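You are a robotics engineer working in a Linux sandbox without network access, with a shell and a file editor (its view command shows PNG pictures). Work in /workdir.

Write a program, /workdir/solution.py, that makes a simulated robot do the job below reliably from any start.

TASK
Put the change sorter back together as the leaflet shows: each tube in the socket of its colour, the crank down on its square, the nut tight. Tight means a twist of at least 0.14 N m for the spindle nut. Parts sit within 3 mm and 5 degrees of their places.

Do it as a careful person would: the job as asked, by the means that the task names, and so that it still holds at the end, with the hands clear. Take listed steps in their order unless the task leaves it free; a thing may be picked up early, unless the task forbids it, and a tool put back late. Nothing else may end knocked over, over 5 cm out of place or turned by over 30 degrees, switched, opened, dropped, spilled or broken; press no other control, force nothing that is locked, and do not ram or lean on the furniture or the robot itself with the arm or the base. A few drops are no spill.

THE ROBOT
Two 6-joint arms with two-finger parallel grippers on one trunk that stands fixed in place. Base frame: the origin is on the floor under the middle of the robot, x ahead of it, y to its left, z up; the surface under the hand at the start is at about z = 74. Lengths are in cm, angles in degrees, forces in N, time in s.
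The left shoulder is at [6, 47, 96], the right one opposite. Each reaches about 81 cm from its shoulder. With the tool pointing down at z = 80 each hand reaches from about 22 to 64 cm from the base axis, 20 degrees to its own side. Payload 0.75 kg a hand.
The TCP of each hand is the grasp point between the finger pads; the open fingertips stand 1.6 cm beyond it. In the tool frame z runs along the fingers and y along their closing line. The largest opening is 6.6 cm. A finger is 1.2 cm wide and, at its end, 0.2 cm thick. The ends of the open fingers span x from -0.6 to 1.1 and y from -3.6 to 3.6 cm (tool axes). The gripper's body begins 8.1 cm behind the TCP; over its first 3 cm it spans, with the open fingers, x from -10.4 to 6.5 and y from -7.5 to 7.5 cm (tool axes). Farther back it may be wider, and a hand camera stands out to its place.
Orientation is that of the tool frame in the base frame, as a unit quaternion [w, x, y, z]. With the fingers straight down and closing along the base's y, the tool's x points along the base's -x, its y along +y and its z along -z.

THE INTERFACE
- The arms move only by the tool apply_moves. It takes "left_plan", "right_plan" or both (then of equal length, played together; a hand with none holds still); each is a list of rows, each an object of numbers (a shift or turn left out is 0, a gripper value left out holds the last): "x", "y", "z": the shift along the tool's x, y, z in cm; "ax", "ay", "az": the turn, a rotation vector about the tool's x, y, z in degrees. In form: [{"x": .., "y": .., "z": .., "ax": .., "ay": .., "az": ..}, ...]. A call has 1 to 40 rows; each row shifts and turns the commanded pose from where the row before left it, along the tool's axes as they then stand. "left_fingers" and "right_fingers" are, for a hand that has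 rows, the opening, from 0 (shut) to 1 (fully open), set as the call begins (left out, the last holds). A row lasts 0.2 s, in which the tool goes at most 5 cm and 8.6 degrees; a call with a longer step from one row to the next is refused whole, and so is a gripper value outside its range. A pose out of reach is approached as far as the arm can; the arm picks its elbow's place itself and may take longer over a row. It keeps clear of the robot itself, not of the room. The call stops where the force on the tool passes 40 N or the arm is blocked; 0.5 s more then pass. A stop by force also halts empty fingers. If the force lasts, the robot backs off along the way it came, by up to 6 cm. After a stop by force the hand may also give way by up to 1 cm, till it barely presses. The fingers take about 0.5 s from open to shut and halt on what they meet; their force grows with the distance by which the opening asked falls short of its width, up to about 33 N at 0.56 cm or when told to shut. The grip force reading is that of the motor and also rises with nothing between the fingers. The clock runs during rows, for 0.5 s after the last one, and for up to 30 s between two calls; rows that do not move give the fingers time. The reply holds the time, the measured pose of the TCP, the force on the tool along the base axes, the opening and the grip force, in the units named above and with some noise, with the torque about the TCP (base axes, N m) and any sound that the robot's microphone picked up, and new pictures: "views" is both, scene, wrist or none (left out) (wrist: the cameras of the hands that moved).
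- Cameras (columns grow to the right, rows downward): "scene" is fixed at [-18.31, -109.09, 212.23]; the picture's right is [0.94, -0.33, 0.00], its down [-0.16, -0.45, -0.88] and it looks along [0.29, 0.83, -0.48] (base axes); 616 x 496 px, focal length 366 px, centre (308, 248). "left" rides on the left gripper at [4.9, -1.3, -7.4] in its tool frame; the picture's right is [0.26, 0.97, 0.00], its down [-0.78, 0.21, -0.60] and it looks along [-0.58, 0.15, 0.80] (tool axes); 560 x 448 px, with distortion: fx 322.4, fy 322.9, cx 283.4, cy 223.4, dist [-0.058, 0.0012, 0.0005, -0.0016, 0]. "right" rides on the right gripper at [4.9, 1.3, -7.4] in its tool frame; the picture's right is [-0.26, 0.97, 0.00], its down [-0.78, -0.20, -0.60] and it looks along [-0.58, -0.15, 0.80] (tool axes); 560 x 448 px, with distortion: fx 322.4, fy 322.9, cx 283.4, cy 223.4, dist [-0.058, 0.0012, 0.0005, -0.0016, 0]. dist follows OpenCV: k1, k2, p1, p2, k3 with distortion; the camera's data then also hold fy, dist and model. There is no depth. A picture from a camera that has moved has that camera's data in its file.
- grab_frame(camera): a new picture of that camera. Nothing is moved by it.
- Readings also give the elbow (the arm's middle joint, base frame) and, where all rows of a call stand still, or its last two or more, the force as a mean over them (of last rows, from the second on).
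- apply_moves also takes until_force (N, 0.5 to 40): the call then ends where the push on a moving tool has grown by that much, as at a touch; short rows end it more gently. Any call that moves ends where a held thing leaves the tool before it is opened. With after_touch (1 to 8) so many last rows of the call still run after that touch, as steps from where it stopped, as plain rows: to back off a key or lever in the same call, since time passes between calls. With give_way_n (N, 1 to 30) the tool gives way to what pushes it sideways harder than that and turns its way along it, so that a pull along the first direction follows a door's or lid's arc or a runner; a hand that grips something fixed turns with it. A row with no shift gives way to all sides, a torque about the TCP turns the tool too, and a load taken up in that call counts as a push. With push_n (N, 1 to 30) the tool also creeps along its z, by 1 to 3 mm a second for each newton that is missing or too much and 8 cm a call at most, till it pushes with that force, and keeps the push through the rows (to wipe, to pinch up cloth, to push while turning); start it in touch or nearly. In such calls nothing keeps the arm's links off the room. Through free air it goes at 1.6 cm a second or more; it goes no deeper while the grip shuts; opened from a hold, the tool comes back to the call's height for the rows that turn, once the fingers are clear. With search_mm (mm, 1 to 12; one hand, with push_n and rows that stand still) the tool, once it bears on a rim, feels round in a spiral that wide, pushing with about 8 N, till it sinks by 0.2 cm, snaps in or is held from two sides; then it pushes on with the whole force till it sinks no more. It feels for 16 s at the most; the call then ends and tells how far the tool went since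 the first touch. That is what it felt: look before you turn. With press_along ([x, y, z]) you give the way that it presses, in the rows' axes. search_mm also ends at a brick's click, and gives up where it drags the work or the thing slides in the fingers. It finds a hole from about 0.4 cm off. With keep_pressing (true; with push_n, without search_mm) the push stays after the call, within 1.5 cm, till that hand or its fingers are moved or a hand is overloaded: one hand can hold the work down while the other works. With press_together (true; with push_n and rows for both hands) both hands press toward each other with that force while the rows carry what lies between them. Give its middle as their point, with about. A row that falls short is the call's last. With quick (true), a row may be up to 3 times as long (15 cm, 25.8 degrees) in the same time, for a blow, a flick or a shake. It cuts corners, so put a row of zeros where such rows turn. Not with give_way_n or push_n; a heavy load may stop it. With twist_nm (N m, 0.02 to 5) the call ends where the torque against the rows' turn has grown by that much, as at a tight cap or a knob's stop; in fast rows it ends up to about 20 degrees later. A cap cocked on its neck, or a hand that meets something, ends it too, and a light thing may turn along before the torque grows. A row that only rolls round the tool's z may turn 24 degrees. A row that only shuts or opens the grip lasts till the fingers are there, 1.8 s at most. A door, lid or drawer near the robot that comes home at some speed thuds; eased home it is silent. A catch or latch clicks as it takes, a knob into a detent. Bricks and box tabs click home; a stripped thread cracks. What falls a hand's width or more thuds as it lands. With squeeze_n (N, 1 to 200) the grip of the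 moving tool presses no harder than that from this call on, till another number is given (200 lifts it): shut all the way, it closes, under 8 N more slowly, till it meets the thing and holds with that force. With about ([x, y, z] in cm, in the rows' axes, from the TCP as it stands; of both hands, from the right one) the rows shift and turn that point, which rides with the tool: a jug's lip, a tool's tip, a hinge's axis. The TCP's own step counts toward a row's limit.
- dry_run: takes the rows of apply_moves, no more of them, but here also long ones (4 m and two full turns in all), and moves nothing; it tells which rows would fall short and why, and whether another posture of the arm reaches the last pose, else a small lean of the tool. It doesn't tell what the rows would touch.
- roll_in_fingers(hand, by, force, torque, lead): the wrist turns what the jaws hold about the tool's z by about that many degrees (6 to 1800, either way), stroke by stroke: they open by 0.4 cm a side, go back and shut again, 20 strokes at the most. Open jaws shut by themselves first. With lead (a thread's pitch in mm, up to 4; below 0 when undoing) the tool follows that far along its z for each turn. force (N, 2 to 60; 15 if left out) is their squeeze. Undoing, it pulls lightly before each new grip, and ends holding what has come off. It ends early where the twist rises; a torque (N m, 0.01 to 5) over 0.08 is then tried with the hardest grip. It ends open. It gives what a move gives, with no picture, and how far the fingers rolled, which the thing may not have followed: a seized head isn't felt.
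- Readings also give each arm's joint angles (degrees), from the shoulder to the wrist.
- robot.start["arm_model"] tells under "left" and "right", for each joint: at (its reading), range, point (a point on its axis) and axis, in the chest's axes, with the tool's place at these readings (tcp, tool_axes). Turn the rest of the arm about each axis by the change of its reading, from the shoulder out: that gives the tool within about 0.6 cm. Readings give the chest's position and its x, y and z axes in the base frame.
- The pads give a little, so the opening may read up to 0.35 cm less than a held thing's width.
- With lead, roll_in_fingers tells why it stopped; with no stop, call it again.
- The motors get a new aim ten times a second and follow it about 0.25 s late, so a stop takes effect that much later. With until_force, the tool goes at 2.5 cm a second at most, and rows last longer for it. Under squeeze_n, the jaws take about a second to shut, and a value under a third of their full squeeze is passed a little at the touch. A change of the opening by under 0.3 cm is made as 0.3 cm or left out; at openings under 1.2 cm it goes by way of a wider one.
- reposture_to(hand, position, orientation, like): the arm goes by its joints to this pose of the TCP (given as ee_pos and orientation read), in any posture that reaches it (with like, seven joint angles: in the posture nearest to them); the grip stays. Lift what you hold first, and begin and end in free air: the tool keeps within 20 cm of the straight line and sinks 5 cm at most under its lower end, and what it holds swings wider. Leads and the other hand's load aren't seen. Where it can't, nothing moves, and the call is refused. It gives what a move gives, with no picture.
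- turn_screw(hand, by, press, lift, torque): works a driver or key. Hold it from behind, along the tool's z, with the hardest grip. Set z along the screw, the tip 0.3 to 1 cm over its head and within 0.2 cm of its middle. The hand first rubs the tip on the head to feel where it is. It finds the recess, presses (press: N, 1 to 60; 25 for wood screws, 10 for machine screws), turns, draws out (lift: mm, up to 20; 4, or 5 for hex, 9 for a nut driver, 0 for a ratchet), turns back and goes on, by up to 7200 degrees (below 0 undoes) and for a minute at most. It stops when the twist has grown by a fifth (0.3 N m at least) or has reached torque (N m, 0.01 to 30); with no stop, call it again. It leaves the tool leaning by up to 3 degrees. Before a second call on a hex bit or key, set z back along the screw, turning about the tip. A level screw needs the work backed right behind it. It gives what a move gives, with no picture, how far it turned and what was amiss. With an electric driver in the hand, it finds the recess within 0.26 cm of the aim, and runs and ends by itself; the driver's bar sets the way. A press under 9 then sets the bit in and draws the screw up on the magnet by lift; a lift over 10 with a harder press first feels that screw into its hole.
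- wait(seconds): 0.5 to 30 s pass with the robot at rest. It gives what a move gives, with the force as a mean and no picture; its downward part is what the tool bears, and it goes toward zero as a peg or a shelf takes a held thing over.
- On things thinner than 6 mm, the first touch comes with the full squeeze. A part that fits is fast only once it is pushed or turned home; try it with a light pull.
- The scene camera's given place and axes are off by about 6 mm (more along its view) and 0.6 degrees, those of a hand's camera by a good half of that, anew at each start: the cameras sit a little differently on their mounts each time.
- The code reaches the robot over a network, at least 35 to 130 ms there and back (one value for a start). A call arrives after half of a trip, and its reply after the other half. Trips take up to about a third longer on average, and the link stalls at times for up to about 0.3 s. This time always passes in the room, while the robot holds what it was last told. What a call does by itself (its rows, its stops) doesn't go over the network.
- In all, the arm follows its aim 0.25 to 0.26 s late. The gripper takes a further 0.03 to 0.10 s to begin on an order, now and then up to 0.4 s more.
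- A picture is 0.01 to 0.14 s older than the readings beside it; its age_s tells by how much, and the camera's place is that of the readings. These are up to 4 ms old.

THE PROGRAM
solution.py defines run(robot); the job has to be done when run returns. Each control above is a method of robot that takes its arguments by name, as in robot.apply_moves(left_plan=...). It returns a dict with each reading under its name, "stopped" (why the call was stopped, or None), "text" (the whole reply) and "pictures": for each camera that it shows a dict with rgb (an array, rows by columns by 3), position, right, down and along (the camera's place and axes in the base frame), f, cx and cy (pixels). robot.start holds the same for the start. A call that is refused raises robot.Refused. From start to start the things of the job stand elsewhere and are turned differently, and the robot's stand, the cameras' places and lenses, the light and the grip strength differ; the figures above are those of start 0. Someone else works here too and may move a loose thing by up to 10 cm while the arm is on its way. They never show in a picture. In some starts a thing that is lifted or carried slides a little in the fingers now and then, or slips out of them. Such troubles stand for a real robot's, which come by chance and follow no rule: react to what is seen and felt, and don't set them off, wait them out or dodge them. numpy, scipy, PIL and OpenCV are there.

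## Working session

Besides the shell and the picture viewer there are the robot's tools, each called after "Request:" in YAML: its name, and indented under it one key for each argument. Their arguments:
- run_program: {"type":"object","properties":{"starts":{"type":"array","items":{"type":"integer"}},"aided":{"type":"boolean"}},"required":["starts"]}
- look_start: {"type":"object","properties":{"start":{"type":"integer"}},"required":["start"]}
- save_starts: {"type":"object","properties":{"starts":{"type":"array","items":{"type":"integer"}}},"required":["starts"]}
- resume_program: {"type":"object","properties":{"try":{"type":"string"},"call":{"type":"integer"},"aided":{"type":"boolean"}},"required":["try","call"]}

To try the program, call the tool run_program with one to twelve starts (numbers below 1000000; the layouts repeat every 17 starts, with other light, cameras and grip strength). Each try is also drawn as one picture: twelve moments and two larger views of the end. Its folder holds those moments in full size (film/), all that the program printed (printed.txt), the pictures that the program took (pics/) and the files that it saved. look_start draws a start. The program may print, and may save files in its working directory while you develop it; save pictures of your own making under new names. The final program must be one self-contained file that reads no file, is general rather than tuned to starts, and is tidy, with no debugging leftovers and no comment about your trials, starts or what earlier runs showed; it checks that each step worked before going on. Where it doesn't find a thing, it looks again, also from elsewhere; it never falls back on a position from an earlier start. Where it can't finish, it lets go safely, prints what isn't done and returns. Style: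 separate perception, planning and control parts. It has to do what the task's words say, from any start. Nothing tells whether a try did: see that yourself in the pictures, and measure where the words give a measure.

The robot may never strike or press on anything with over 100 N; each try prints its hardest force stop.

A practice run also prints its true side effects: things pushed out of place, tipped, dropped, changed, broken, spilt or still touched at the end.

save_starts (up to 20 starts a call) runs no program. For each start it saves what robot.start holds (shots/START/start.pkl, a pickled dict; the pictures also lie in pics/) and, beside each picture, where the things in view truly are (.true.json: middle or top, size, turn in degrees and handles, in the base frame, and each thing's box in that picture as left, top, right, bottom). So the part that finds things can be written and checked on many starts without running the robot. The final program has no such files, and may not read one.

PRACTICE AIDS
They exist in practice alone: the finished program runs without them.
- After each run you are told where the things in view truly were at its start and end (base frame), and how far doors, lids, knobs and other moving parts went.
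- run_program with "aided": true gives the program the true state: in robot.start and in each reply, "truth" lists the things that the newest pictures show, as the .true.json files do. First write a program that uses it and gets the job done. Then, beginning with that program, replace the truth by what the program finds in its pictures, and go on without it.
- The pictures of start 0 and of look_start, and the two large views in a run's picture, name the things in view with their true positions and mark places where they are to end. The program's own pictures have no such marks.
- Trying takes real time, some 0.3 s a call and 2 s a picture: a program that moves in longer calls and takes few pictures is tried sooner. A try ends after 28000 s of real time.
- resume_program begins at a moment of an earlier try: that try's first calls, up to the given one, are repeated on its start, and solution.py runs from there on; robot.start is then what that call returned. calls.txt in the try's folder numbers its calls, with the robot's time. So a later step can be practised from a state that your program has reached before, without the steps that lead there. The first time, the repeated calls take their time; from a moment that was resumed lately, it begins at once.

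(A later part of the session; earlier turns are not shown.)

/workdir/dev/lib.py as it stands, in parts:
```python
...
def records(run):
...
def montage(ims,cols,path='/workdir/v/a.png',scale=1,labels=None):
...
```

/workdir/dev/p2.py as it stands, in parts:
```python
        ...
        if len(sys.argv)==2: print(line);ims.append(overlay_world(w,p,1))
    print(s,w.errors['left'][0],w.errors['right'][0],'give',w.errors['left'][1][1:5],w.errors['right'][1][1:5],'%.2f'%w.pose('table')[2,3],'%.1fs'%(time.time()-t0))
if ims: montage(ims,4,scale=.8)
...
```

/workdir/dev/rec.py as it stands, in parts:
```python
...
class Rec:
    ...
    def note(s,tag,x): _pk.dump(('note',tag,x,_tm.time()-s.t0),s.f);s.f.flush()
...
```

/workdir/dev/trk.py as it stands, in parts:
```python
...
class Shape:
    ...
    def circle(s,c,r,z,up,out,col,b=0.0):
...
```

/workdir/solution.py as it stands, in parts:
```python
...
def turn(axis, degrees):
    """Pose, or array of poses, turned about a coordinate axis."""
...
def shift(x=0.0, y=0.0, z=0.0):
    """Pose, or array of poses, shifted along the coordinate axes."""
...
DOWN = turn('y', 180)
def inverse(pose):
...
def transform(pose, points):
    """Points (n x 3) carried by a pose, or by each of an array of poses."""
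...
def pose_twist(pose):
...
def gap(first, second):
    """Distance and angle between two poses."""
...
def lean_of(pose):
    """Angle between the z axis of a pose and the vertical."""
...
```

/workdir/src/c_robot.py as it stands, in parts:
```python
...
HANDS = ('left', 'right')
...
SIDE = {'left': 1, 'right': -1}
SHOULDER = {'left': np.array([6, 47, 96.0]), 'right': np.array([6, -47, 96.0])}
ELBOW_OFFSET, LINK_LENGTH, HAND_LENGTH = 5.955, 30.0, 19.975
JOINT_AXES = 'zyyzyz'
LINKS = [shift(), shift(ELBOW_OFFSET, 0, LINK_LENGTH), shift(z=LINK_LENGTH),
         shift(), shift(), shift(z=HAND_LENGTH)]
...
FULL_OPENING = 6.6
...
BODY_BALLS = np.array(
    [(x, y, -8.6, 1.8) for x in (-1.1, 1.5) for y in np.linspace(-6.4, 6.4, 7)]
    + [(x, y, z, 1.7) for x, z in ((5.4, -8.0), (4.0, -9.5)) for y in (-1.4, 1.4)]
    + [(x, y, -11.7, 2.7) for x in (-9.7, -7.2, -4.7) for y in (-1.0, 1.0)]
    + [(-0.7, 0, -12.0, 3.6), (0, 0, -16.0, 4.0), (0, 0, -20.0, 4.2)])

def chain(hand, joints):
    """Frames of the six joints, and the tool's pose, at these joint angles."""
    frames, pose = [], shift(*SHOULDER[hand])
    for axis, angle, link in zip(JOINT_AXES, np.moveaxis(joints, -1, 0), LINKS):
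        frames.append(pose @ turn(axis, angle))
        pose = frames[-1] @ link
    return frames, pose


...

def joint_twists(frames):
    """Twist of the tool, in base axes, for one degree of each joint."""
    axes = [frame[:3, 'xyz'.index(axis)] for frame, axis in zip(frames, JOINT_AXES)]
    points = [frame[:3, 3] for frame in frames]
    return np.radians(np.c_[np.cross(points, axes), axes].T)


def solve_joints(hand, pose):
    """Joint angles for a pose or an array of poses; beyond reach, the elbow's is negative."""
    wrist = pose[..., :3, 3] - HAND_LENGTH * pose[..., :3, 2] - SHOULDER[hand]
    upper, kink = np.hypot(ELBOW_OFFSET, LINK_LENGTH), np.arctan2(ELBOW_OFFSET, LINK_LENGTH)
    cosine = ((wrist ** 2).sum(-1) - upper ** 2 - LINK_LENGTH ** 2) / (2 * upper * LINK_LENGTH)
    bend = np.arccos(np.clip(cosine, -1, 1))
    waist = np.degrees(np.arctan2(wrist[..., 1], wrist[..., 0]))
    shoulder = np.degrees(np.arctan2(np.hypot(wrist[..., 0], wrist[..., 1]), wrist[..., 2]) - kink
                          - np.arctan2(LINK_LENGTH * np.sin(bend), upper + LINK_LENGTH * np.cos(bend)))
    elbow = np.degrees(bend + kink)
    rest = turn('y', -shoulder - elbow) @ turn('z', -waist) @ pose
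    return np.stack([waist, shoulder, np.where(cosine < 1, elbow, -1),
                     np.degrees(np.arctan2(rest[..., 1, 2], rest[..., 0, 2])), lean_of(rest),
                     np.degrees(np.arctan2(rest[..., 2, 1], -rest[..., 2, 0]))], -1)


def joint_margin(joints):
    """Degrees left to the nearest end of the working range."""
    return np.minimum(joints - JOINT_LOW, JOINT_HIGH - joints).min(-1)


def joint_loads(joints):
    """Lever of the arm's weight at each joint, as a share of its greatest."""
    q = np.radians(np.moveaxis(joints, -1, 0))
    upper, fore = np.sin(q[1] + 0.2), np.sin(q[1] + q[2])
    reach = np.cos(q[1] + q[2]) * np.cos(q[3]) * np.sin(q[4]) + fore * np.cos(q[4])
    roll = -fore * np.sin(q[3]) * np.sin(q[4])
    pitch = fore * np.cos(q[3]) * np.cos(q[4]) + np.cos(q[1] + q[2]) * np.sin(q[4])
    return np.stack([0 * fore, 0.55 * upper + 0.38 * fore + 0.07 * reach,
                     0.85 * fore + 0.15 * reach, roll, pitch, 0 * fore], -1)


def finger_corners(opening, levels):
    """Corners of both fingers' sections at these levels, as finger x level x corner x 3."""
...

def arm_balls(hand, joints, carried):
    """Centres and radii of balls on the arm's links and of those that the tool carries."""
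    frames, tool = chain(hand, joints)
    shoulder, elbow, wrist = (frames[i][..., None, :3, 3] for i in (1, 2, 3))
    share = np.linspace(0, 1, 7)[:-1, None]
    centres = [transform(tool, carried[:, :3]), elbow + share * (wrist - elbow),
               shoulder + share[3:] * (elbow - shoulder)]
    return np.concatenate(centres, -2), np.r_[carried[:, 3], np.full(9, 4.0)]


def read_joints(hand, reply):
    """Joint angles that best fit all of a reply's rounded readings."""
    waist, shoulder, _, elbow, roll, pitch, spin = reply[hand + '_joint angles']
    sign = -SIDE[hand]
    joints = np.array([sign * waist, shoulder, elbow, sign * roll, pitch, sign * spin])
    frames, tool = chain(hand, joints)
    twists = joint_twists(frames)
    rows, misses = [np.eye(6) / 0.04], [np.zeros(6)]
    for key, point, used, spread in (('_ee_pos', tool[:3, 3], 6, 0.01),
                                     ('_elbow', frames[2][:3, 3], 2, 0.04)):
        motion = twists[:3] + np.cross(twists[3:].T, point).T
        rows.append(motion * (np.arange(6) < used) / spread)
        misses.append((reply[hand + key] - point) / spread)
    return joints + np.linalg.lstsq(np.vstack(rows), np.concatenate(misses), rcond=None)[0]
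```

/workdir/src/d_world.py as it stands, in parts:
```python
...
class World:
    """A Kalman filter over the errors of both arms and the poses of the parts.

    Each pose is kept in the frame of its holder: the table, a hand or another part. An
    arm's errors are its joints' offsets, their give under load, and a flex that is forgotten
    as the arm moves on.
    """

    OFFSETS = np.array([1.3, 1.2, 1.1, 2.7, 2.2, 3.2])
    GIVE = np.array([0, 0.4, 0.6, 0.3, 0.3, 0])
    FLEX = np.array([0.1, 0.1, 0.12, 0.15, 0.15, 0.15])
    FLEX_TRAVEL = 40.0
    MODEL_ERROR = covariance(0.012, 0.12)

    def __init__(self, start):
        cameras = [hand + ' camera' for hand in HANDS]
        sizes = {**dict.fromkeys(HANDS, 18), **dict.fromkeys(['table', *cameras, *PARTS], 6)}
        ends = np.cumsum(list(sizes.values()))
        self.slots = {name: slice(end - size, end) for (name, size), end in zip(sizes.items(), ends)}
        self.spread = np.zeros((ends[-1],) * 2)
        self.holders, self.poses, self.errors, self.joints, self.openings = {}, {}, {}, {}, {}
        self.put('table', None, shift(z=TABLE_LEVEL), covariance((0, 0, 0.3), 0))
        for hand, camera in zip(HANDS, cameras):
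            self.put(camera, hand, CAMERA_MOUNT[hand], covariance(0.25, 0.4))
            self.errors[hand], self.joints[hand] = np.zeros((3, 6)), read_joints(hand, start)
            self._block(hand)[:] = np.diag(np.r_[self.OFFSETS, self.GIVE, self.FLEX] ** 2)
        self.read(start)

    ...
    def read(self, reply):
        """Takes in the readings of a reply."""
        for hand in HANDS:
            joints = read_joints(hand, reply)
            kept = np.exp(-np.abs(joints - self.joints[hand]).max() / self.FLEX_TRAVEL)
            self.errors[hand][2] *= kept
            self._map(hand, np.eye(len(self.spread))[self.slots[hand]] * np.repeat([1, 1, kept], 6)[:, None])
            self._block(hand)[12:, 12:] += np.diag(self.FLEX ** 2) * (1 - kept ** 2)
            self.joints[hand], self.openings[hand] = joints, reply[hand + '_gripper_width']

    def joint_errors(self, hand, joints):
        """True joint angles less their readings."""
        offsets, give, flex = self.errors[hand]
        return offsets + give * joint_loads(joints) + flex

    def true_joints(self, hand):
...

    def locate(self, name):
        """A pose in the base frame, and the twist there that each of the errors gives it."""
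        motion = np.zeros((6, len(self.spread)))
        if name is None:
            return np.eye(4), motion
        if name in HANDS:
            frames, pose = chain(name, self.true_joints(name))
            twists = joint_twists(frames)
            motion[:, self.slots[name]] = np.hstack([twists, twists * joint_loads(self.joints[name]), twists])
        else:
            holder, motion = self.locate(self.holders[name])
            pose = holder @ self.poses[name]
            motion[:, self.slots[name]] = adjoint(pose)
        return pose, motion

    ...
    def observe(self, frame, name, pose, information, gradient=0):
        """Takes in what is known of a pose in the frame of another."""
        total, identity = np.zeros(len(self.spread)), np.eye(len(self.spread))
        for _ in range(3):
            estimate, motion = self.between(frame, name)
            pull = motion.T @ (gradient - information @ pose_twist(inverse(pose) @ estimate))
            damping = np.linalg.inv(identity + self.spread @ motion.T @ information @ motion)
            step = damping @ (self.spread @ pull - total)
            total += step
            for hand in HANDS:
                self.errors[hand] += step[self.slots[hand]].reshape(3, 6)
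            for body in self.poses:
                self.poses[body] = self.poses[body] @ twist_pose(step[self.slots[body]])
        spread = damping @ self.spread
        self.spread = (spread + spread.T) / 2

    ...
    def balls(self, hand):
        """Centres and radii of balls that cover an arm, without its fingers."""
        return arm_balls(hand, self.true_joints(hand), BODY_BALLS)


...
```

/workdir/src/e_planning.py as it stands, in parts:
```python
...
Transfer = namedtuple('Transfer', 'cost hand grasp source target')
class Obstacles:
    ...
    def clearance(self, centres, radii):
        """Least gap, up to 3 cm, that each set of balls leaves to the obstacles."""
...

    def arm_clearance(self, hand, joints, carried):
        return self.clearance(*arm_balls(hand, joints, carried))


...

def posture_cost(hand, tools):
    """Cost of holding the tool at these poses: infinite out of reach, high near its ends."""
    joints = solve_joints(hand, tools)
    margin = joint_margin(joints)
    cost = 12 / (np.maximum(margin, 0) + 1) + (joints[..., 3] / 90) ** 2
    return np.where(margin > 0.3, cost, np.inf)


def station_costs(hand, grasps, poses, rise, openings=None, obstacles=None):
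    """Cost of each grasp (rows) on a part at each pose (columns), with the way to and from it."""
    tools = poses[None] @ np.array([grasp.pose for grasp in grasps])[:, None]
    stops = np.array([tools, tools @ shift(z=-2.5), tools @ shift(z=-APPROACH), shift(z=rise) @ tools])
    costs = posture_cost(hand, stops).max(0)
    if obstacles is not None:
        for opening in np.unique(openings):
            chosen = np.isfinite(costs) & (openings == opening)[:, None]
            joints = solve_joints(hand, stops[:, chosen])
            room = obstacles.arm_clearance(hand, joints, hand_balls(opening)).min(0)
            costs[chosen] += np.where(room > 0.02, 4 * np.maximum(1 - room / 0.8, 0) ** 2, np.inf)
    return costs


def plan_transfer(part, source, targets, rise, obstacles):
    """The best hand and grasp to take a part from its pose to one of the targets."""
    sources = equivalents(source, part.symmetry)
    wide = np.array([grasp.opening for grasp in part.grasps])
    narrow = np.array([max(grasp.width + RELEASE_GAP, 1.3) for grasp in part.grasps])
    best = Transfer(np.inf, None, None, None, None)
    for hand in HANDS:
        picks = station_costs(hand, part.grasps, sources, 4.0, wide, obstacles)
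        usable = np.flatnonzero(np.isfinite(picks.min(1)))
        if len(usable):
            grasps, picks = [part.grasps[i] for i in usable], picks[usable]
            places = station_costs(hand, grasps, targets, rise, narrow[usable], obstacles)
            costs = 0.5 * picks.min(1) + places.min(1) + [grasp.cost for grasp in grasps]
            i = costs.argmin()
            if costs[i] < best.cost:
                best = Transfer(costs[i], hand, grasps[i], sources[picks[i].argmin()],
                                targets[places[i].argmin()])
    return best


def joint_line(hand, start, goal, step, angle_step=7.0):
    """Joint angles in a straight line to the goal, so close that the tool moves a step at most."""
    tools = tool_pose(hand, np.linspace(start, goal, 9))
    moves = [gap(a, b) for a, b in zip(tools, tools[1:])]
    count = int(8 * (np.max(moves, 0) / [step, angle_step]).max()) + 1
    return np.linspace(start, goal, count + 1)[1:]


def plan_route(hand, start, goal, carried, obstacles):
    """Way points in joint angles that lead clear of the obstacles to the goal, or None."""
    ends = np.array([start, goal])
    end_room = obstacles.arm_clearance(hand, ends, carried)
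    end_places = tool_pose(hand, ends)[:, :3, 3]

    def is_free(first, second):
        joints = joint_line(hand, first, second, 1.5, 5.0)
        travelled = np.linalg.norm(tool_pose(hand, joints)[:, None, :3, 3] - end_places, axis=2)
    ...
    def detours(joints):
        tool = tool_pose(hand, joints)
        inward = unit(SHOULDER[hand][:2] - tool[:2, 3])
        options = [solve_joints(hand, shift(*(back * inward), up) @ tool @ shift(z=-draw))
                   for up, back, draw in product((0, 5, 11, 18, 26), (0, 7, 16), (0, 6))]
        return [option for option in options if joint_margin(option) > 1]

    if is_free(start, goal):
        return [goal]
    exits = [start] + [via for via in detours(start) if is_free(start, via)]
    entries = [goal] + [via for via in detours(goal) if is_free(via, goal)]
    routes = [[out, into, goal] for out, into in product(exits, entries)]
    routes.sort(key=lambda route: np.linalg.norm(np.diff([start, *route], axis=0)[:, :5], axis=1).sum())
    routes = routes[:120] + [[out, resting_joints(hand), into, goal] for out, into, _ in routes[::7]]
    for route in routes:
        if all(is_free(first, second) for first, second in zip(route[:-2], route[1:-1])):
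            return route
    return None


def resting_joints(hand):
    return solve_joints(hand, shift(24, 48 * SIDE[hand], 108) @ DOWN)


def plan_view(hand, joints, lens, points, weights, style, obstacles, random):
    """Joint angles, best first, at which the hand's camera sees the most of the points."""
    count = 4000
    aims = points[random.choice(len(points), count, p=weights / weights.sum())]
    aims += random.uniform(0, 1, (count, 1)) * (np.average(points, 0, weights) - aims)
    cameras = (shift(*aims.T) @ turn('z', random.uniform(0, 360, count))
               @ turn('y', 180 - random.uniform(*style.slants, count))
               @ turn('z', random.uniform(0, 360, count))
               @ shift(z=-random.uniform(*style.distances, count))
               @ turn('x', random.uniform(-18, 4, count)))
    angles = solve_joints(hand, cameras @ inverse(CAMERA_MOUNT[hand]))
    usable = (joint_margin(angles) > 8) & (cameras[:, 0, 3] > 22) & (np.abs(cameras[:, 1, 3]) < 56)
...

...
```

View /workdir/v/a.png

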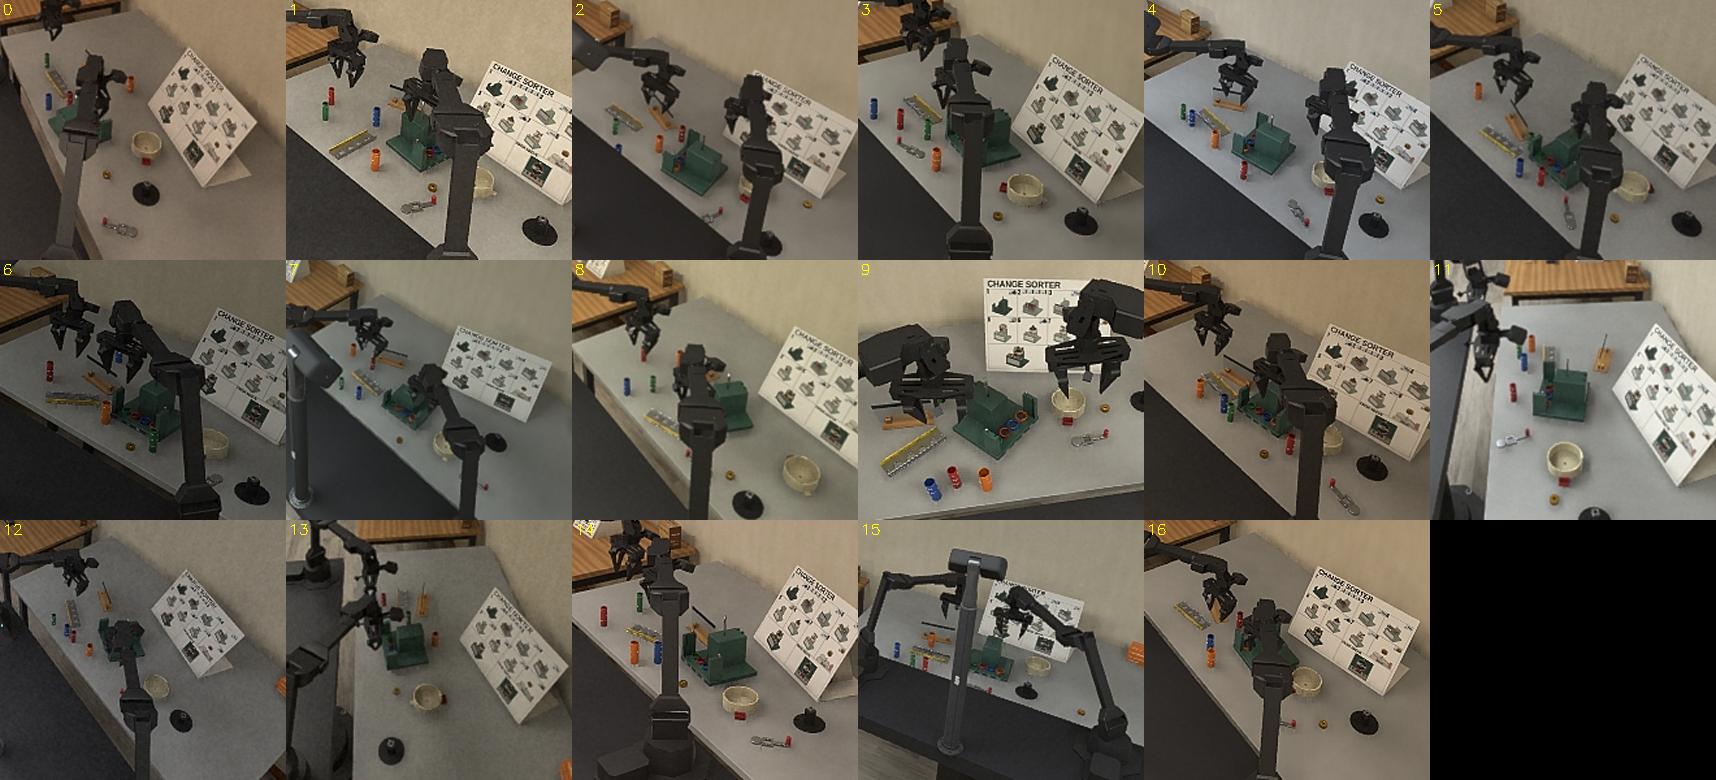

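```bash
cd /workdir
python3 - <<'E'
p='/workdir/src/c_robot.py';s=open(p).read()
a=s.index("def chain(hand, joints):");b=s.index("def joint_margin(")
s=s[:a]+s[b:]
a=s.index("def arm_balls(")
s=s[:a]+'''def joint_twists(frames):
    """Twist of the tool, in base axes, for one degree of each joint."""
    axes = [frame[:3, 'xyz'.index(axis)] for frame, axis in zip(frames, JOINT_AXES)]
    points = [frame[:3, 3] for frame in frames]
    return np.radians(np.c_[np.cross(points, axes), axes].T)


class Linkage:
    """Relates an arm's joint readings to the poses of its links."""

    def __init__(self, hand):
        self.hand = hand
        # By joint: a fixed offset, a give in proportion to its load, and a passing flex.
        self.errors = np.zeros((3, 6))

    def _error(self, joints):
        offsets, give, flex = self.errors
        return offsets + give * joint_loads(joints) + flex

    def chain(self, joints):
        """Frames of the six joints, and the tool's pose."""
        frames, pose = [], shift(*SHOULDER[self.hand])
        for axis, angle, link in zip(JOINT_AXES, np.moveaxis(joints + self._error(joints), -1, 0), LINKS):
            frames.append(pose @ turn(axis, angle))
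            pose = frames[-1] @ link
        return frames, pose

    def tool(self, joints):
        return self.chain(joints)[1]

    def solve(self, pose):
        """Joint angles for a pose or an array of poses; beyond reach, the elbow's is negative."""
        wrist = pose[..., :3, 3] - HAND_LENGTH * pose[..., :3, 2] - SHOULDER[self.hand]
        upper, kink = np.hypot(ELBOW_OFFSET, LINK_LENGTH), np.arctan2(ELBOW_OFFSET, LINK_LENGTH)
        cosine = ((wrist ** 2).sum(-1) - upper ** 2 - LINK_LENGTH ** 2) / (2 * upper * LINK_LENGTH)
        bend = np.arccos(np.clip(cosine, -1, 1))
        waist = np.degrees(np.arctan2(wrist[..., 1], wrist[..., 0]))
        shoulder = np.degrees(np.arctan2(np.hypot(wrist[..., 0], wrist[..., 1]), wrist[..., 2]) - kink
                              - np.arctan2(LINK_LENGTH * np.sin(bend), upper + LINK_LENGTH * np.cos(bend)))
        elbow = np.degrees(bend + kink)
        rest = turn('y', -shoulder - elbow) @ turn('z', -waist) @ pose
        angles = np.stack([waist, shoulder, np.where(cosine < 1, elbow, -10),
                           np.degrees(np.arctan2(rest[..., 1, 2], rest[..., 0, 2])), lean_of(rest),
                           np.degrees(np.arctan2(rest[..., 2, 1], -rest[..., 2, 0]))], -1)
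        return angles - self._error(angles - self.errors[0])

    def balls(self, joints, carried):
        """Centres and radii of balls on the arm's links and of those that the tool carries."""
        frames, tool = self.chain(joints)
        shoulder, elbow, wrist = (frames[i][..., None, :3, 3] for i in (1, 2, 3))
        share = np.linspace(0, 1, 7)[:-1, None]
        centres = [transform(tool, carried[:, :3]), elbow + share * (wrist - elbow),
                   shoulder + share[3:] * (elbow - shoulder)]
        return np.concatenate(centres, -2), np.r_[carried[:, 3], np.full(9, 4.0)]

    def line(self, start, goal, step, angle_step):
        """Joint angles in a straight line to the goal, so close that the tool moves a step at most."""
        tools = self.tool(np.linspace(start, goal, 9))
        moves = [gap(a, b) for a, b in zip(tools, tools[1:])]
        count = int(8 * (np.max(moves, 0) / [step, angle_step]).max()) + 1
        return np.linspace(start, goal, count + 1)[1:]


'''+s[s.index("def read_joints("):]
s=s.replace("frames, tool = chain(hand, joints)","frames, tool = Linkage(hand).chain(joints)")
open(p,'w').write(s)

p='/workdir/src/d_world.py';s=open(p).read()
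s=s.replace("        self.holders, self.poses, self.errors, self.joints, self.openings = {}, {}, {}, {}, {}\n","        self.linkages = {hand: Linkage(hand) for hand in HANDS}\n        self.holders, self.poses, self.joints, self.openings = {}, {}, {}, {}\n")
s=s.replace("self.errors[hand], self.joints[hand] = np.zeros((3, 6)), read_joints(hand, start)","self.joints[hand] = read_joints(hand, start)")
s=s.replace("self.errors[hand][2] *= kept","self.linkages[hand].errors[2] *= kept")
a=s.index("    def joint_errors(");b=s.index("    def locate(");s=s[:a]+s[b:]
s=s.replace("chain(name, self.true_joints(name))","self.linkages[name].chain(self.joints[name])")
s=s.replace("self.errors[hand] += step","self.linkages[hand].errors += step")
s=s.replace("arm_balls(hand, self.true_joints(hand), BODY_BALLS)","self.linkages[hand].balls(self.joints[hand], BODY_BALLS)")
s=s.replace('''    Each pose is kept in the frame of its holder: the table, a hand or another part. An
    arm's errors are its joints' offsets, their give under load, and a flex that is forgotten
    as the arm moves on.
''','''    Each pose is kept in the frame of its holder: the table, a hand or another part.
''')
open(p,'w').write(s)

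p='/workdir/src/e_planning.py';s=open(p).read()
a=s.index("def joint_line(");b=s.index("def plan_route(");s=s[:a]+s[b:]
s=s.replace("def arm_clearance(self, hand, joints, carried):\n        return self.clearance(*arm_balls(hand, joints, carried))","def arm_clearance(self, linkage, joints, carried):\n        return self.clearance(*linkage.balls(joints, carried))")
import re
s=re.sub(r"solve_joints\(hand, ","linkage.solve(",s);s=re.sub(r"tool_pose\(hand, ","linkage.tool(",s);s=s.replace("joint_line(hand, ","linkage.line(")
for f in ('posture_cost','station_costs','arm_clearance','plan_route','plan_view','resting_joints'): s=s.replace(f+'(hand',f+'(linkage')
s=s.replace("SHOULDER[hand]","SHOULDER[linkage.hand]").replace("SIDE[hand]","SIDE[linkage.hand]").replace("CAMERA_MOUNT[hand]","CAMERA_MOUNT[linkage.hand]")
s=s.replace("def plan_transfer(part,","def plan_transfer(linkages, part,").replace("    for hand in HANDS:\n        picks","    for linkage in linkages:\n        picks").replace("Transfer(costs[i], hand,","Transfer(costs[i], linkage.hand,")
open(p,'w').write(s)
E
sed -i "s/w.errors\['left'\]/w.linkages['left'].errors/g; s/w.errors\['right'\]/w.linkages['right'].errors/g" dev/p2.py
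cat > src/f_control.py <<'E'


# =============================================================================
# Control
# =============================================================================

class Trouble(Exception):
    """A step did not go as planned."""


class Arm:
    """Drives one soft arm in joint angles, making up for its sag and its friction."""

    SAG = np.array([0, 1.3, 0.5, 0, 0, 0])
    FRICTION = np.array([0.25, 0.3, 0.3, 0.2, 0.25, 0.2])
    LOADED_FRICTION = np.array([0, 0.5, 0.25, 0, 0, 0])
    COMMAND_LOW = np.array([-174, -103, 15, -174, -104, -174])
    COMMAND_HIGH = np.array([174, 69.8, 177, 174, 125, 174])

    def __init__(self, robot, hand, on_reply):
        self.robot, self.hand, self.on_reply = robot, hand, on_reply
        self.nominal = Linkage(hand)
        # By joint: what its sag and its friction differ from the model, and the covariance of the two.
        self.lags = np.zeros((6, 2))
        self.lag_spread = np.tile(np.diag([0.3, 0.15]) ** 2, (6, 1, 1))
        self.reply = robot.start
        self.command = self.joints = read_joints(hand, robot.start)

    def _note(self, reply):
        self.reply, self.joints = reply, read_joints(self.hand, reply)
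        self.on_reply(reply)

    def _command_for(self, joints, heading=0):
        loads = joint_loads(joints)
        sag = self.SAG * loads + self.lags[:, 0]
        friction = self.FRICTION + self.LOADED_FRICTION * np.abs(loads) + self.lags[:, 1]
        return np.clip(joints - sag + friction * heading, self.COMMAND_LOW, self.COMMAND_HIGH)

    def _learn(self, start, goal, heading):
        """Corrects each moved joint's sag and friction by where it came to rest."""
        travel = np.abs(goal - start)
        self.lag_spread += np.diag([0.25, 0.08]) ** 2 * min(travel[:5].max() / 40 + 0.002, 1)
        for joint in np.flatnonzero(np.abs(heading) == 1):
            row, spread = np.array([1, -heading[joint]]), self.lag_spread[joint]
            gain = spread @ row / (row @ spread @ row + (0.015 + 0.05 * min(travel[joint], 2)) ** 2)
            self.lags[joint] += gain * np.clip(self.joints[joint] - goal[joint], -1, 1)
            self.lag_spread[joint] -= np.outer(gain, row @ spread)

    def take_over(self):
        """Sets the commanded pose outright, to where it holds the arm as it stands."""
        self.command = self._command_for(self.joints)
        pose = self.nominal.tool(self.command)
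        orientation = np.roll(Rotation.from_matrix(pose[:3, :3]).as_quat(), 1)
        self._note(self.robot.reposture_to(hand=self.hand, position=pose[:3, 3].tolist(),
                                           orientation=orientation.tolist()))

    def _rows_to(self, command):
        """Rows from the last commanded pose to this one."""
        rows = []
        for joints in self.nominal.line(self.command, command, 4.8, 8.3):
            twist = pose_twist(inverse(self.nominal.tool(self.command)) @ self.nominal.tool(joints))
            values = np.r_[twist[:3], np.degrees(twist[3:])].tolist()
            rows.append(dict(zip(('x', 'y', 'z', 'ax', 'ay', 'az'), values)))
            self.command = joints
        return rows

    def _send(self, rows, **options):
        for first in range(0, len(rows), 40):
            last = first + 40 >= len(rows)
            chosen = {key: value for key, value in options.items() if last or key != 'views'}
            self._note(self.robot.apply_moves(**{self.hand + '_plan': rows[first:first + 40]}, **chosen))
            stop = self.reply['stopped']
            if stop:
                self.take_over()
                raise Trouble(f'the {self.hand} arm was stopped ({stop})')

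    def follow(self, path, dwell=2, learn=True, relax=True, **options):
        """Moves through these joint angles, one to a row, then eases off so that no joint creeps on."""
        start, rows, heading = self.joints, [], np.zeros(6)
        for previous, joints in zip([start, *path], path):
            heading = np.clip(heading + (joints - previous) / 0.01, -1, 1)
            rows += self._rows_to(self._command_for(joints, heading))
        rows += [{}] * dwell
        if relax:
            rows += self._rows_to(self._command_for(path[-1]))
        self._send(rows, **options)
        if learn:
            self._learn(start, path[-1], heading)

    def hold(self, rows=1, **options):
        """Stands still for some rows."""
        self._send([{}] * rows, **options)

    def set_fingers(self, opening, **options):
        self.hold(2, **{self.hand + '_fingers': min(opening / FULL_OPENING, 1.0)}, **options)
E
cat > dev/e9.py <<'E'
def run(robot):
    robot=Rec(robot);rng=np.random.default_rng(1);arms={h:Arm(robot,h,lambda r:0) for h in HANDS}
    for h in HANDS: arms[h].take_over()
    def go(h,q):
        a=arms[h];a.follow(a.nominal.line(a.joints,q,4.4,7.6))
    for h in HANDS:
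        a=arms[h];L=a.nominal;go(h,L.solve(shift(z=112-L.tool(a.joints)[2,3])@L.tool(a.joints)));go(h,resting_joints(L))
    for h,dw in (('left',2),('right',1)):
        a=arms[h];L=a.nominal;s=SIDE[h]
        for T in (shift(46,8*s,101)@turn('z',-45*s)@turn('y',-35)@DOWN,shift(42,28*s,98)@turn('z',30)@DOWN):
            q0=L.solve(T);go(h,q0)
            for k in range(10):
                goal=L.solve(shift(*rng.normal(0,.25,3))@T)
                for j in range(4):
                    st=a.joints;a.follow([goal],dwell=dw);robot.note('step',(h,j,st,goal,a.joints,a.lags.copy(),a.reply['clock']))
            st=a.joints;a.hold(20);robot.note('creep',(h,a.joints-st))
        go(h,resting_joints(L))
E
cat src/*.py dev/rec.py dev/e9.py > solution.py; python3 dev/p2.py 20 21 | head -2
```

```text
Traceback (most recent call last):
  File "/workdir/dev/p2.py", line 11, in <module>
    if g and g.size>25:
             ^^^^^^
AttributeError: 'Sighting' object has no attribute 'size'
```

Request:
run_program:
  starts: [19,20,21,22]

```text
start 19: the program ran to its end; ended at 269 s after 176 calls; force stops 0; side effects: none; picture: runs/015_start19/film.png
truly, at the start (base frame, cm): change sorter base middle [40.4, -5.1, 83.5], turned -173.0 degrees; dime tube middle [30.9, 28.4, 77.7], turned -133.0 degrees; penny tube middle [48.9, 8.5, 77.7], turned 119.0 degrees; nickel tube middle [21.4, 16.9, 77.7], turned -89.0 degrees; quarter tube middle [37.5, 10.4, 77.7], turned -168.0 degrees; front shield middle [53.0, 22.7, 78.2], turned -108.0 degrees; coin rail middle [40.3, 32.5, 74.8], turned 92.0 degrees; hopper bowl middle [49.4, -24.8, 75.9], turned -86.0 degrees; pocket disc middle [33.8, -40.5, 76.7], turned -114.0 degrees; hand crank middle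 [26.9, -22.4, 75.6], turned -13.0 degrees; spindle nut middle [58.4, -40.4, 74.7], turned -163.0 degrees; shield stand middle [53.1, 22.7, 75.1], turned -108.0 degrees; leaflet middle [74.5, -20.9, 87.3], turned -90.0 degrees
truly, at the end (base frame, cm): change sorter base middle [40.4, -5.1, 83.5], turned -173.0 degrees; dime tube middle [30.9, 28.4, 77.7], turned -133.0 degrees; penny tube middle [48.9, 8.5, 77.7], turned 119.0 degrees; nickel tube middle [21.4, 16.9, 77.7], turned -89.0 degrees; quarter tube middle [37.5, 10.4, 77.7], turned -168.0 degrees; front shield middle [53.0, 22.7, 78.2], turned -108.0 degrees; coin rail middle [40.3, 32.5, 74.8], turned 92.0 degrees; hopper bowl middle [49.4, -24.8, 75.9], turned -86.0 degrees; pocket disc middle [33.8, -40.5, 76.7], turned -114.0 degrees; hand crank middle [26.9, -22.4, 75.6], turned -13.0 degrees; spindle nut middle [58.4, -40.4, 74.7], turned -163.0 degrees

start 20: the program ran to its end; ended at 270 s after 176 calls; force stops 0; side effects: none; picture: runs/015_start20/film.png
truly, at the start (base frame, cm): change sorter base middle [52.5, 6.2, 83.5], turned -96.0 degrees; dime tube middle [39.3, 18.9, 77.7], turned 33.0 degrees; penny tube middle [34.3, 28.5, 77.7], turned 148.0 degrees; nickel tube middle [29.4, 38.4, 77.7], turned -18.0 degrees; quarter tube middle [32.7, 4.0, 77.7], turned -27.0 degrees; front shield middle [58.9, 29.8, 78.2], turned -99.0 degrees; coin rail middle [47.0, 34.2, 74.8], turned 89.0 degrees; hopper bowl middle [49.1, -18.2, 75.9], turned -143.0 degrees; pocket disc middle [55.4, -35.3, 76.7], turned 17.0 degrees; hand crank middle [30.8, 16.1, 75.6], turned 111.0 degrees; spindle nut middle [35.9, -22.6, 74.7], turned -17.0 degrees; shield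 stand middle [59.0, 29.7, 75.1], turned -99.0 degrees
truly, at the end (base frame, cm): change sorter base middle [52.5, 6.2, 83.5], turned -96.0 degrees; dime tube middle [39.3, 18.9, 77.7], turned 33.0 degrees; penny tube middle [34.3, 28.5, 77.7], turned 148.0 degrees; nickel tube middle [29.4, 38.4, 77.7], turned -18.0 degrees; quarter tube middle [32.7, 4.0, 77.7], turned -27.0 degrees; front shield middle [58.9, 29.8, 78.2], turned -99.0 degrees; coin rail middle [47.0, 34.2, 74.8], turned 89.0 degrees; hopper bowl middle [49.1, -18.2, 75.9], turned -143.0 degrees; pocket disc middle [55.4, -35.3, 76.7], turned 17.0 degrees; hand crank middle [30.8, 16.1, 75.6], turned 111.0 degrees; spindle nut middle [35.9, -22.6, 74.7], turned -17.0 degrees

start 21: the program ran to its end; ended at 261 s after 176 calls; force stops 0; side effects: none; picture: runs/015_start21/film.png
truly, at the start (base frame, cm): change sorter base middle [46.5, 0.8, 83.5], turned -173.0 degrees; dime tube middle [36.4, 36.2, 77.7], turned -144.0 degrees; penny tube middle [30.2, -2.9, 77.7], turned -97.0 degrees; nickel tube middle [36.2, 30.6, 77.7], turned 151.0 degrees; quarter tube middle [34.2, 15.2, 77.7], turned 10.0 degrees; front shield middle [58.6, 29.2, 78.2], turned -61.0 degrees; coin rail middle [43.7, 26.0, 74.8], turned 80.0 degrees; hopper bowl middle [51.8, -23.5, 75.9], turned -51.0 degrees; pocket disc middle [46.2, -43.9, 76.7], turned 15.0 degrees; hand crank middle [31.9, -25.3, 75.6], turned -116.0 degrees; spindle nut middle [57.2, -40.7, 74.7], turned -107.0 degrees; shield stand middle [58.7, 29.3, 75.1], turned -61.0 degrees
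truly, at the end (base frame, cm): change sorter base middle [46.5, 0.8, 83.5], turned -173.0 degrees; dime tube middle [36.4, 36.2, 77.7], turned -144.0 degrees; penny tube middle [30.2, -2.9, 77.7], turned -97.0 degrees; nickel tube middle [36.2, 30.6, 77.7], turned 151.0 degrees; quarter tube middle [34.2, 15.2, 77.7], turned 10.0 degrees; front shield middle [58.6, 29.2, 78.2], turned -61.0 degrees; coin rail middle [43.7, 26.0, 74.8], turned 80.0 degrees; hopper bowl middle [51.8, -23.5, 75.9], turned -51.0 degrees; pocket disc middle [46.2, -43.9, 76.7], turned 15.0 degrees; hand crank middle [31.9, -25.3, 75.6], turned -116.0 degrees; spindle nut middle [57.2, -40.7, 74.7], turned -107.0 degrees

start 22: the program ran to its end; ended at 266 s after 176 calls; force stops 0; side effects: none; picture: runs/015_start22/film.png
truly, at the start (base frame, cm): change sorter base middle [46.8, -5.0, 83.5], turned -90.0 degrees; dime tube middle [42.0, 7.7, 77.7], turned -76.0 degrees; penny tube middle [33.1, -6.9, 77.7], turned 59.0 degrees; nickel tube middle [29.7, 0.4, 77.7], turned 13.0 degrees; quarter tube middle [44.9, 42.2, 77.7], turned -72.0 degrees; front shield middle [46.3, 19.0, 78.2], turned -110.0 degrees; coin rail middle [35.5, 16.7, 74.8], turned -83.0 degrees; hopper bowl middle [56.9, -27.2, 75.9], turned 56.0 degrees; pocket disc middle [59.3, -46.1, 76.7], turned 177.0 degrees; hand crank middle [31.3, -21.5, 75.6], turned 55.0 degrees; spindle nut middle [42.0, -31.4, 74.7], turned -11.0 degrees; shield stand middle [46.4, 19.0, 75.1], turned -110.0 degrees
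truly, at the end (base frame, cm): change sorter base middle [46.8, -5.0, 83.5], turned -90.0 degrees; dime tube middle [42.0, 7.7, 77.7], turned -76.0 degrees; penny tube middle [33.1, -6.9, 77.7], turned 59.0 degrees; nickel tube middle [29.7, 0.4, 77.7], turned 13.0 degrees; quarter tube middle [44.9, 42.2, 77.7], turned -72.0 degrees; front shield middle [46.3, 19.0, 78.2], turned -110.0 degrees; coin rail middle [35.5, 16.7, 74.8], turned -83.0 degrees; hopper bowl middle [56.9, -27.2, 75.9], turned 56.0 degrees; pocket disc middle [59.3, -46.1, 76.7], turned 177.0 degrees; hand crank middle [31.3, -21.5, 75.6], turned 55.0 degrees; spindle nut middle [42.0, -31.4, 74.7], turned -11.0 degrees
```

```bash
cd /workdir && cat > dev/s1.py <<'E'
from lib import *
for d in sorted(glob.glob('/workdir/runs/%s_*'%sys.argv[1])):
    R=records(d);S=[x[2] for x in R if x[0]=='note' and x[1]=='step']
    for h in HANDS:
        L=Linkage(h);print(d[-7:],h,end=' ')
        for j in range(4):
            E=np.array([L.tool(s[4])[:3,3]-L.tool(s[3])[:3,3] for s in S if s[0]==h and s[1]==j])*10;print(np.sqrt(np.median(E**2,0))*1.48,end=' ')
        E=np.array([s[4]-s[3] for s in S if s[0]==h and s[1]>0]);print('joints',np.sqrt(np.median(E**2,0))*1.48)
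    print('  creep',[x[2][1].round(2).tolist() for x in R if x[0]=='note' and x[1]=='creep'][:2])
for s in S[:16]: print(s[1],'want',s[3]-s[2],'err',s[4]-s[3],'sag',s[5][:,0],'fr',s[5][:,1])
E
python3 dev/s1.py 015
```

```text
start19 left [1.12 0.81 1.54] [0.82 0.83 0.64] [0.55 0.62 1.05] [0.78 0.72 0.93] joints [0.04 0.13 0.14 0.13 0.25 0.12]
start19 right [1.23 0.32 0.93] [0.62 0.87 0.92] [1.1  0.67 0.79] [0.56 0.44 0.6 ] joints [0.07 0.07 0.15 0.17 0.14 0.18]
  creep [[0.05, 0.02, -0.1, -0.11, -0.01, 0.1], [-0.02, -0.02, -0.01, -0.01, -0.01, 0.0]]
start20 left [1.14 1.09 1.16] [0.86 0.58 0.85] [0.83 0.8  0.83] [0.85 0.55 0.46] joints [0.05 0.09 0.18 0.03 0.17 0.15]
start20 right [1.28 1.4  1.54] [0.81 0.99 1.3 ] [0.93 0.65 0.68] [0.56 0.6  1.04] joints [0.11 0.05 0.18 0.14 0.19 0.16]
  creep [[0.01, -0.02, -0.02, 0.0, -0.01, 0.0], [0.03, -0.01, -0.02, -0.08, -0.01, 0.0]]
start21 left [1.31 1.3  0.97] [0.78 0.77 0.77] [0.87 0.55 0.78] [1.04 0.85 0.69] joints [0.09 0.08 0.15 0.17 0.19 0.17]
start21 right [0.85 0.8  0.89] [0.68 1.03 0.69] [0.85 0.41 0.63] [0.43 0.78 0.69] joints [0.04 0.06 0.15 0.15 0.19 0.11]
  creep [[-0.05, 0.01, -0.08, 0.09, 0.01, 0.0], [0.0, 0.01, -0.07, 0.0, 0.02, -0.1]]
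start22 left [1.37 1.15 0.71] [0.72 0.68 0.8 ] [0.55 0.65 0.57] [0.78 1.06 0.82] joints [0.08 0.07 0.12 0.14 0.2  0.16]
start22 right [1.34 1.07 0.89] [0.82 0.96 0.84] [0.45 0.67 0.91] [0.97 0.82 0.8 ] joints [0.06 0.07 0.13 0.15 0.2  0.12]
  creep [[-0.01, -0.02, 0.02, -0.0, -0.08, 0.0], [0.0, 0.0, -0.02, 0.0, 0.08, 0.0]]
0 want [-0.25 -0.98  0.74  0.13  0.03 -0.25] err [ 0.21 -0.22  0.44 -0.04  0.61  0.25] sag [-0.1   0.22  0.18 -0.32  0.22  0.16] fr [ 0.32  0.08  0.01 -0.07 -0.16  0.31]
1 want [-0.21  0.22 -0.44  0.04 -0.61 -0.25] err [ 0.03 -0.    0.19 -0.04 -0.42  0.25] sag [-0.08  0.22  0.28 -0.34  0.03  0.31] fr [ 0.32  0.09  0.09 -0.06 -0.33  0.33]
2 want [-0.03  0.   -0.19  0.04  0.42 -0.25] err [-0.05  0.01 -0.4   0.14  0.18  0.05] sag [-0.12  0.22  0.06 -0.24  0.11  0.34] fr [ 0.32  0.09 -0.   -0.08 -0.37  0.34]
3 want [ 0.05 -0.01  0.4  -0.14 -0.18 -0.05] err [ 0.32 -0.03  0.1   0.16  0.09 -0.45] sag [ 0.04  0.2   0.11 -0.16  0.16  0.01] fr [ 0.16  0.08 -0.03 -0.01 -0.34  0.3 ]
0 want [-0.67 -0.59  0.76  0.12 -0.35 -0.04] err [-0.12  0.07 -0.18  0.08  0.24  0.04] sag [-0.01  0.23  0.04 -0.11  0.29  0.04] fr [ 0.14  0.08 -0.02 -0.03 -0.31  0.3 ]
1 want [ 0.12 -0.07  0.18 -0.08 -0.24 -0.04] err [-0.03  0.08  0.05  0.08  0.05 -0.06] sag [-0.02  0.29  0.07 -0.06  0.32  0.  ] fr [ 0.15  0.09 -0.02 -0.01 -0.31  0.3 ]
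2 want [ 0.03 -0.08 -0.05 -0.08 -0.05  0.06] err [ 0.14  0.02  0.04  0.07 -0.16  0.14] sag [ 0.06  0.31  0.1  -0.03  0.22  0.07] fr [ 0.13  0.09 -0.01  0.   -0.32  0.23]
3 want [-0.14 -0.02 -0.04 -0.07  0.16 -0.14] err [-0.24  0.02 -0.16  0.18  0.05 -0.46] sag [-0.06  0.32  0.01  0.07  0.24 -0.14] fr [ 0.06  0.09 -0.03  0.02 -0.34  0.14]
0 want [ 0.33  0.37 -0.37 -0.25  0.1   0.6 ] err [-0.02 -0.01  0.37  0.15 -0.2  -0.1 ] sag [-0.06  0.31  0.16  0.15  0.13 -0.17] fr [ 0.06  0.09 -0.01  0.03 -0.31  0.15]
1 want [ 0.02  0.01 -0.37 -0.15  0.2   0.1 ] err [ 0.01  0.02 -0.09  0.06  0.03  0.  ] sag [-0.06  0.31  0.12  0.19  0.14 -0.17] fr [ 0.06  0.09 -0.02  0.03 -0.31  0.15]
2 want [-0.01 -0.02  0.09 -0.06 -0.03 -0.  ] err [ 0.03 -0.02 -0.09 -0.43  0.24  0.2 ] sag [-0.04  0.3   0.06 -0.07  0.27 -0.17] fr [ 0.07  0.09  0.01  0.   -0.24  0.15]
3 want [-0.03  0.02  0.09  0.43 -0.24 -0.2 ] err [-0.12  0.    0.2   0.66  0.02 -0.2 ] sag [-0.12  0.3   0.19  0.22  0.28 -0.28] fr [ 0.06  0.09 -0.02 -0.14 -0.24  0.11]
0 want [ 0.17  0.46 -0.98 -0.7   0.3   0.27] err [ 0.1   0.02 -0.05 -0.   -0.32  0.23] sag [-0.05  0.31  0.18  0.22  0.09 -0.14] fr [ 0.04  0.09 -0.02 -0.14 -0.19  0.07]
1 want [-0.1  -0.02  0.05  0.    0.32 -0.23] err [ 0.01 -0.14  0.22 -0.2  -0.25  0.13] sag [-0.05  0.22  0.34  0.22 -0.04 -0.07] fr [ 0.04  0.06 -0.06 -0.14 -0.17  0.1 ]
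2 want [-0.01  0.14 -0.22  0.2   0.25 -0.13] err [ 0.02  0.06 -0.18 -0.2   0.55  0.03] sag [-0.05  0.25  0.25  0.09  0.25 -0.05] fr [ 0.04  0.04 -0.1  -0.1  -0.21  0.1 ]
3 want [-0.02 -0.06  0.18  0.2  -0.55 -0.03] err [-0.15  0.06 -0.17  0.31 -0.14 -0.37] sag [-0.16  0.29  0.15  0.28  0.19 -0.33] fr [ 0.03  0.05 -0.08 -0.13 -0.24  0.07]
```

```bash
cd /workdir && cat > dev/e10.py <<'E'
def run(robot):
    robot=Rec(robot);arms={h:Arm(robot,h,lambda r:0) for h in HANDS}
    for h in HANDS: arms[h].take_over()
    def go(h,q):
        a=arms[h];a.follow(a.nominal.line(a.joints,q,4.4,7.6))
    for h in HANDS:
        a=arms[h];L=a.nominal;go(h,L.solve(shift(z=112-L.tool(a.joints)[2,3])@L.tool(a.joints)));go(h,resting_joints(L))
    h='left';a=arms[h];L=a.nominal;go(h,L.solve(shift(46,8,101)@turn('z',-35)@turn('y',-35)@DOWN))
    for d in [.05]*26+[-.05]*46+[.05]*40+[0]*3:
        a._send(a._rows_to(a.command+d));robot.note('step',(a.command,a.joints,a.reply['clock'],a.reply['left_joint angles'],a.reply['left_force']))
    for k in range(6):
        a.hold(10);robot.note('step',(a.command,a.joints,a.reply['clock'],a.reply['left_joint angles'],a.reply['left_force']))
E
cat src/*.py dev/rec.py dev/e10.py > solution.py
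```

```text
(no output)
```

Request:
run_program:
  starts: [19,20]

```text
start 19: the program ran to its end; ended at 132 s after 128 calls; force stops 0; side effects: none; picture: runs/016_start19/film.png
truly, at the start (base frame, cm): change sorter base middle [40.4, -5.1, 83.5], turned -173.0 degrees; dime tube middle [30.9, 28.4, 77.7], turned -133.0 degrees; penny tube middle [48.9, 8.5, 77.7], turned 119.0 degrees; nickel tube middle [21.4, 16.9, 77.7], turned -89.0 degrees; quarter tube middle [37.5, 10.4, 77.7], turned -168.0 degrees; front shield middle [53.0, 22.7, 78.2], turned -108.0 degrees; coin rail middle [40.3, 32.5, 74.8], turned 92.0 degrees; hopper bowl middle [49.4, -24.8, 75.9], turned -86.0 degrees; pocket disc middle [33.8, -40.5, 76.7], turned -114.0 degrees; hand crank middle [26.9, -22.4, 75.6], turned -13.0 degrees; spindle nut middle [58.4, -40.4, 74.7], turned -163.0 degrees; shield stand middle [53.1, 22.7, 75.1], turned -108.0 degrees; leaflet middle [74.5, -20.9, 87.3], turned -90.0 degrees
truly, at the end (base frame, cm): change sorter base middle [40.4, -5.1, 83.5], turned -173.0 degrees; dime tube middle [30.9, 28.4, 77.7], turned -133.0 degrees; penny tube middle [48.9, 8.5, 77.7], turned 119.0 degrees; nickel tube middle [21.4, 16.9, 77.7], turned -89.0 degrees; quarter tube middle [37.5, 10.4, 77.7], turned -168.0 degrees; front shield middle [53.0, 22.7, 78.2], turned -108.0 degrees; coin rail middle [40.3, 32.5, 74.8], turned 92.0 degrees; hopper bowl middle [49.4, -24.8, 75.9], turned -86.0 degrees; pocket disc middle [33.8, -40.5, 76.7], turned -114.0 degrees; hand crank middle [26.9, -22.4, 75.6], turned -13.0 degrees; spindle nut middle [58.4, -40.4, 74.7], turned -163.0 degrees; shield stand middle [53.1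, 22.7, 75.1], turned -108.0 degrees; leaflet middle [74.5, -20.9, 87.3], turned -90.0 degrees

start 20: the program ran to its end; ended at 131 s after 128 calls; force stops 0; side effects: none; picture: runs/016_start20/film.png
truly, at the start (base frame, cm): change sorter base middle [52.5, 6.2, 83.5], turned -96.0 degrees; dime tube middle [39.3, 18.9, 77.7], turned 33.0 degrees; penny tube middle [34.3, 28.5, 77.7], turned 148.0 degrees; nickel tube middle [29.4, 38.4, 77.7], turned -18.0 degrees; quarter tube middle [32.7, 4.0, 77.7], turned -27.0 degrees; front shield middle [58.9, 29.8, 78.2], turned -99.0 degrees; coin rail middle [47.0, 34.2, 74.8], turned 89.0 degrees; hopper bowl middle [49.1, -18.2, 75.9], turned -143.0 degrees; pocket disc middle [55.4, -35.3, 76.7], turned 17.0 degrees; hand crank middle [30.8, 16.1, 75.6], turned 111.0 degrees; spindle nut middle [35.9, -22.6, 74.7], turned -17.0 degrees; shield stand middle [59.0, 29.7, 75.1], turned -99.0 degrees
truly, at the end (base frame, cm): change sorter base middle [52.5, 6.2, 83.5], turned -96.0 degrees; dime tube middle [39.3, 18.9, 77.7], turned 33.0 degrees; penny tube middle [34.3, 28.5, 77.7], turned 148.0 degrees; nickel tube middle [29.4, 38.4, 77.7], turned -18.0 degrees; quarter tube middle [32.7, 4.0, 77.7], turned -27.0 degrees; front shield middle [58.9, 29.8, 78.2], turned -99.0 degrees; coin rail middle [47.0, 34.2, 74.8], turned 89.0 degrees; hopper bowl middle [49.1, -18.2, 75.9], turned -143.0 degrees; pocket disc middle [55.4, -35.3, 76.7], turned 17.0 degrees; hand crank middle [30.8, 16.1, 75.6], turned 111.0 degrees; spindle nut middle [35.9, -22.6, 74.7], turned -17.0 degrees; shield stand middle [59.0, 29.7, 75.1], turned -99.0 degrees; leaflet middle [76.1,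 -11.4, 87.3], turned -94.0 degrees
```

```bash
cd /workdir && cat >> dev/lib.py <<'E'
def plot(series,w=560,h=300,title=''):
    """series: list of (x,y,colour)"""
    X=np.concatenate([s[0] for s in series]);Y=np.concatenate([s[1] for s in series]);im=np.full((h,w,3),255,np.uint8)
    x0,x1,y0,y1=X.min(),X.max()+1e-9,Y.min(),Y.max()+1e-9
    for x,y,c in series:
        P=np.c_[(np.array(x)-x0)/(x1-x0)*(w-20)+10,h-10-(np.array(y)-y0)/(y1-y0)*(h-30)].astype(np.int32)
        cv2.polylines(im,[P],False,c,1)
        for p in P: cv2.circle(im,tuple(map(int,p)),2,c,-1)
    cv2.putText(im,'%s x %.2f..%.2f y %.2f..%.2f'%(title,x0,x1,y0,y1),(30,14),0,.45,(0,0,0),1);return im
E
cat > dev/s2.py <<'E'
from lib import *
ims=[]
for d in sorted(glob.glob('/workdir/runs/%s_*'%sys.argv[1])):
    S=[x[2] for x in records(d) if x[0]=='note' and x[1]=='step'];C=np.array([s[0] for s in S]);Q=np.array([s[1] for s in S]);t=np.arange(len(S))
    for j in range(6): ims.append(plot([(t,C[:,j]-C[0,j],(255,0,0)),(t,Q[:,j]-C[0,j],(0,0,255))],title='j%d'%j))
montage(ims,3)
E
python3 dev/s2.py 016
```

```text
(no output)
```

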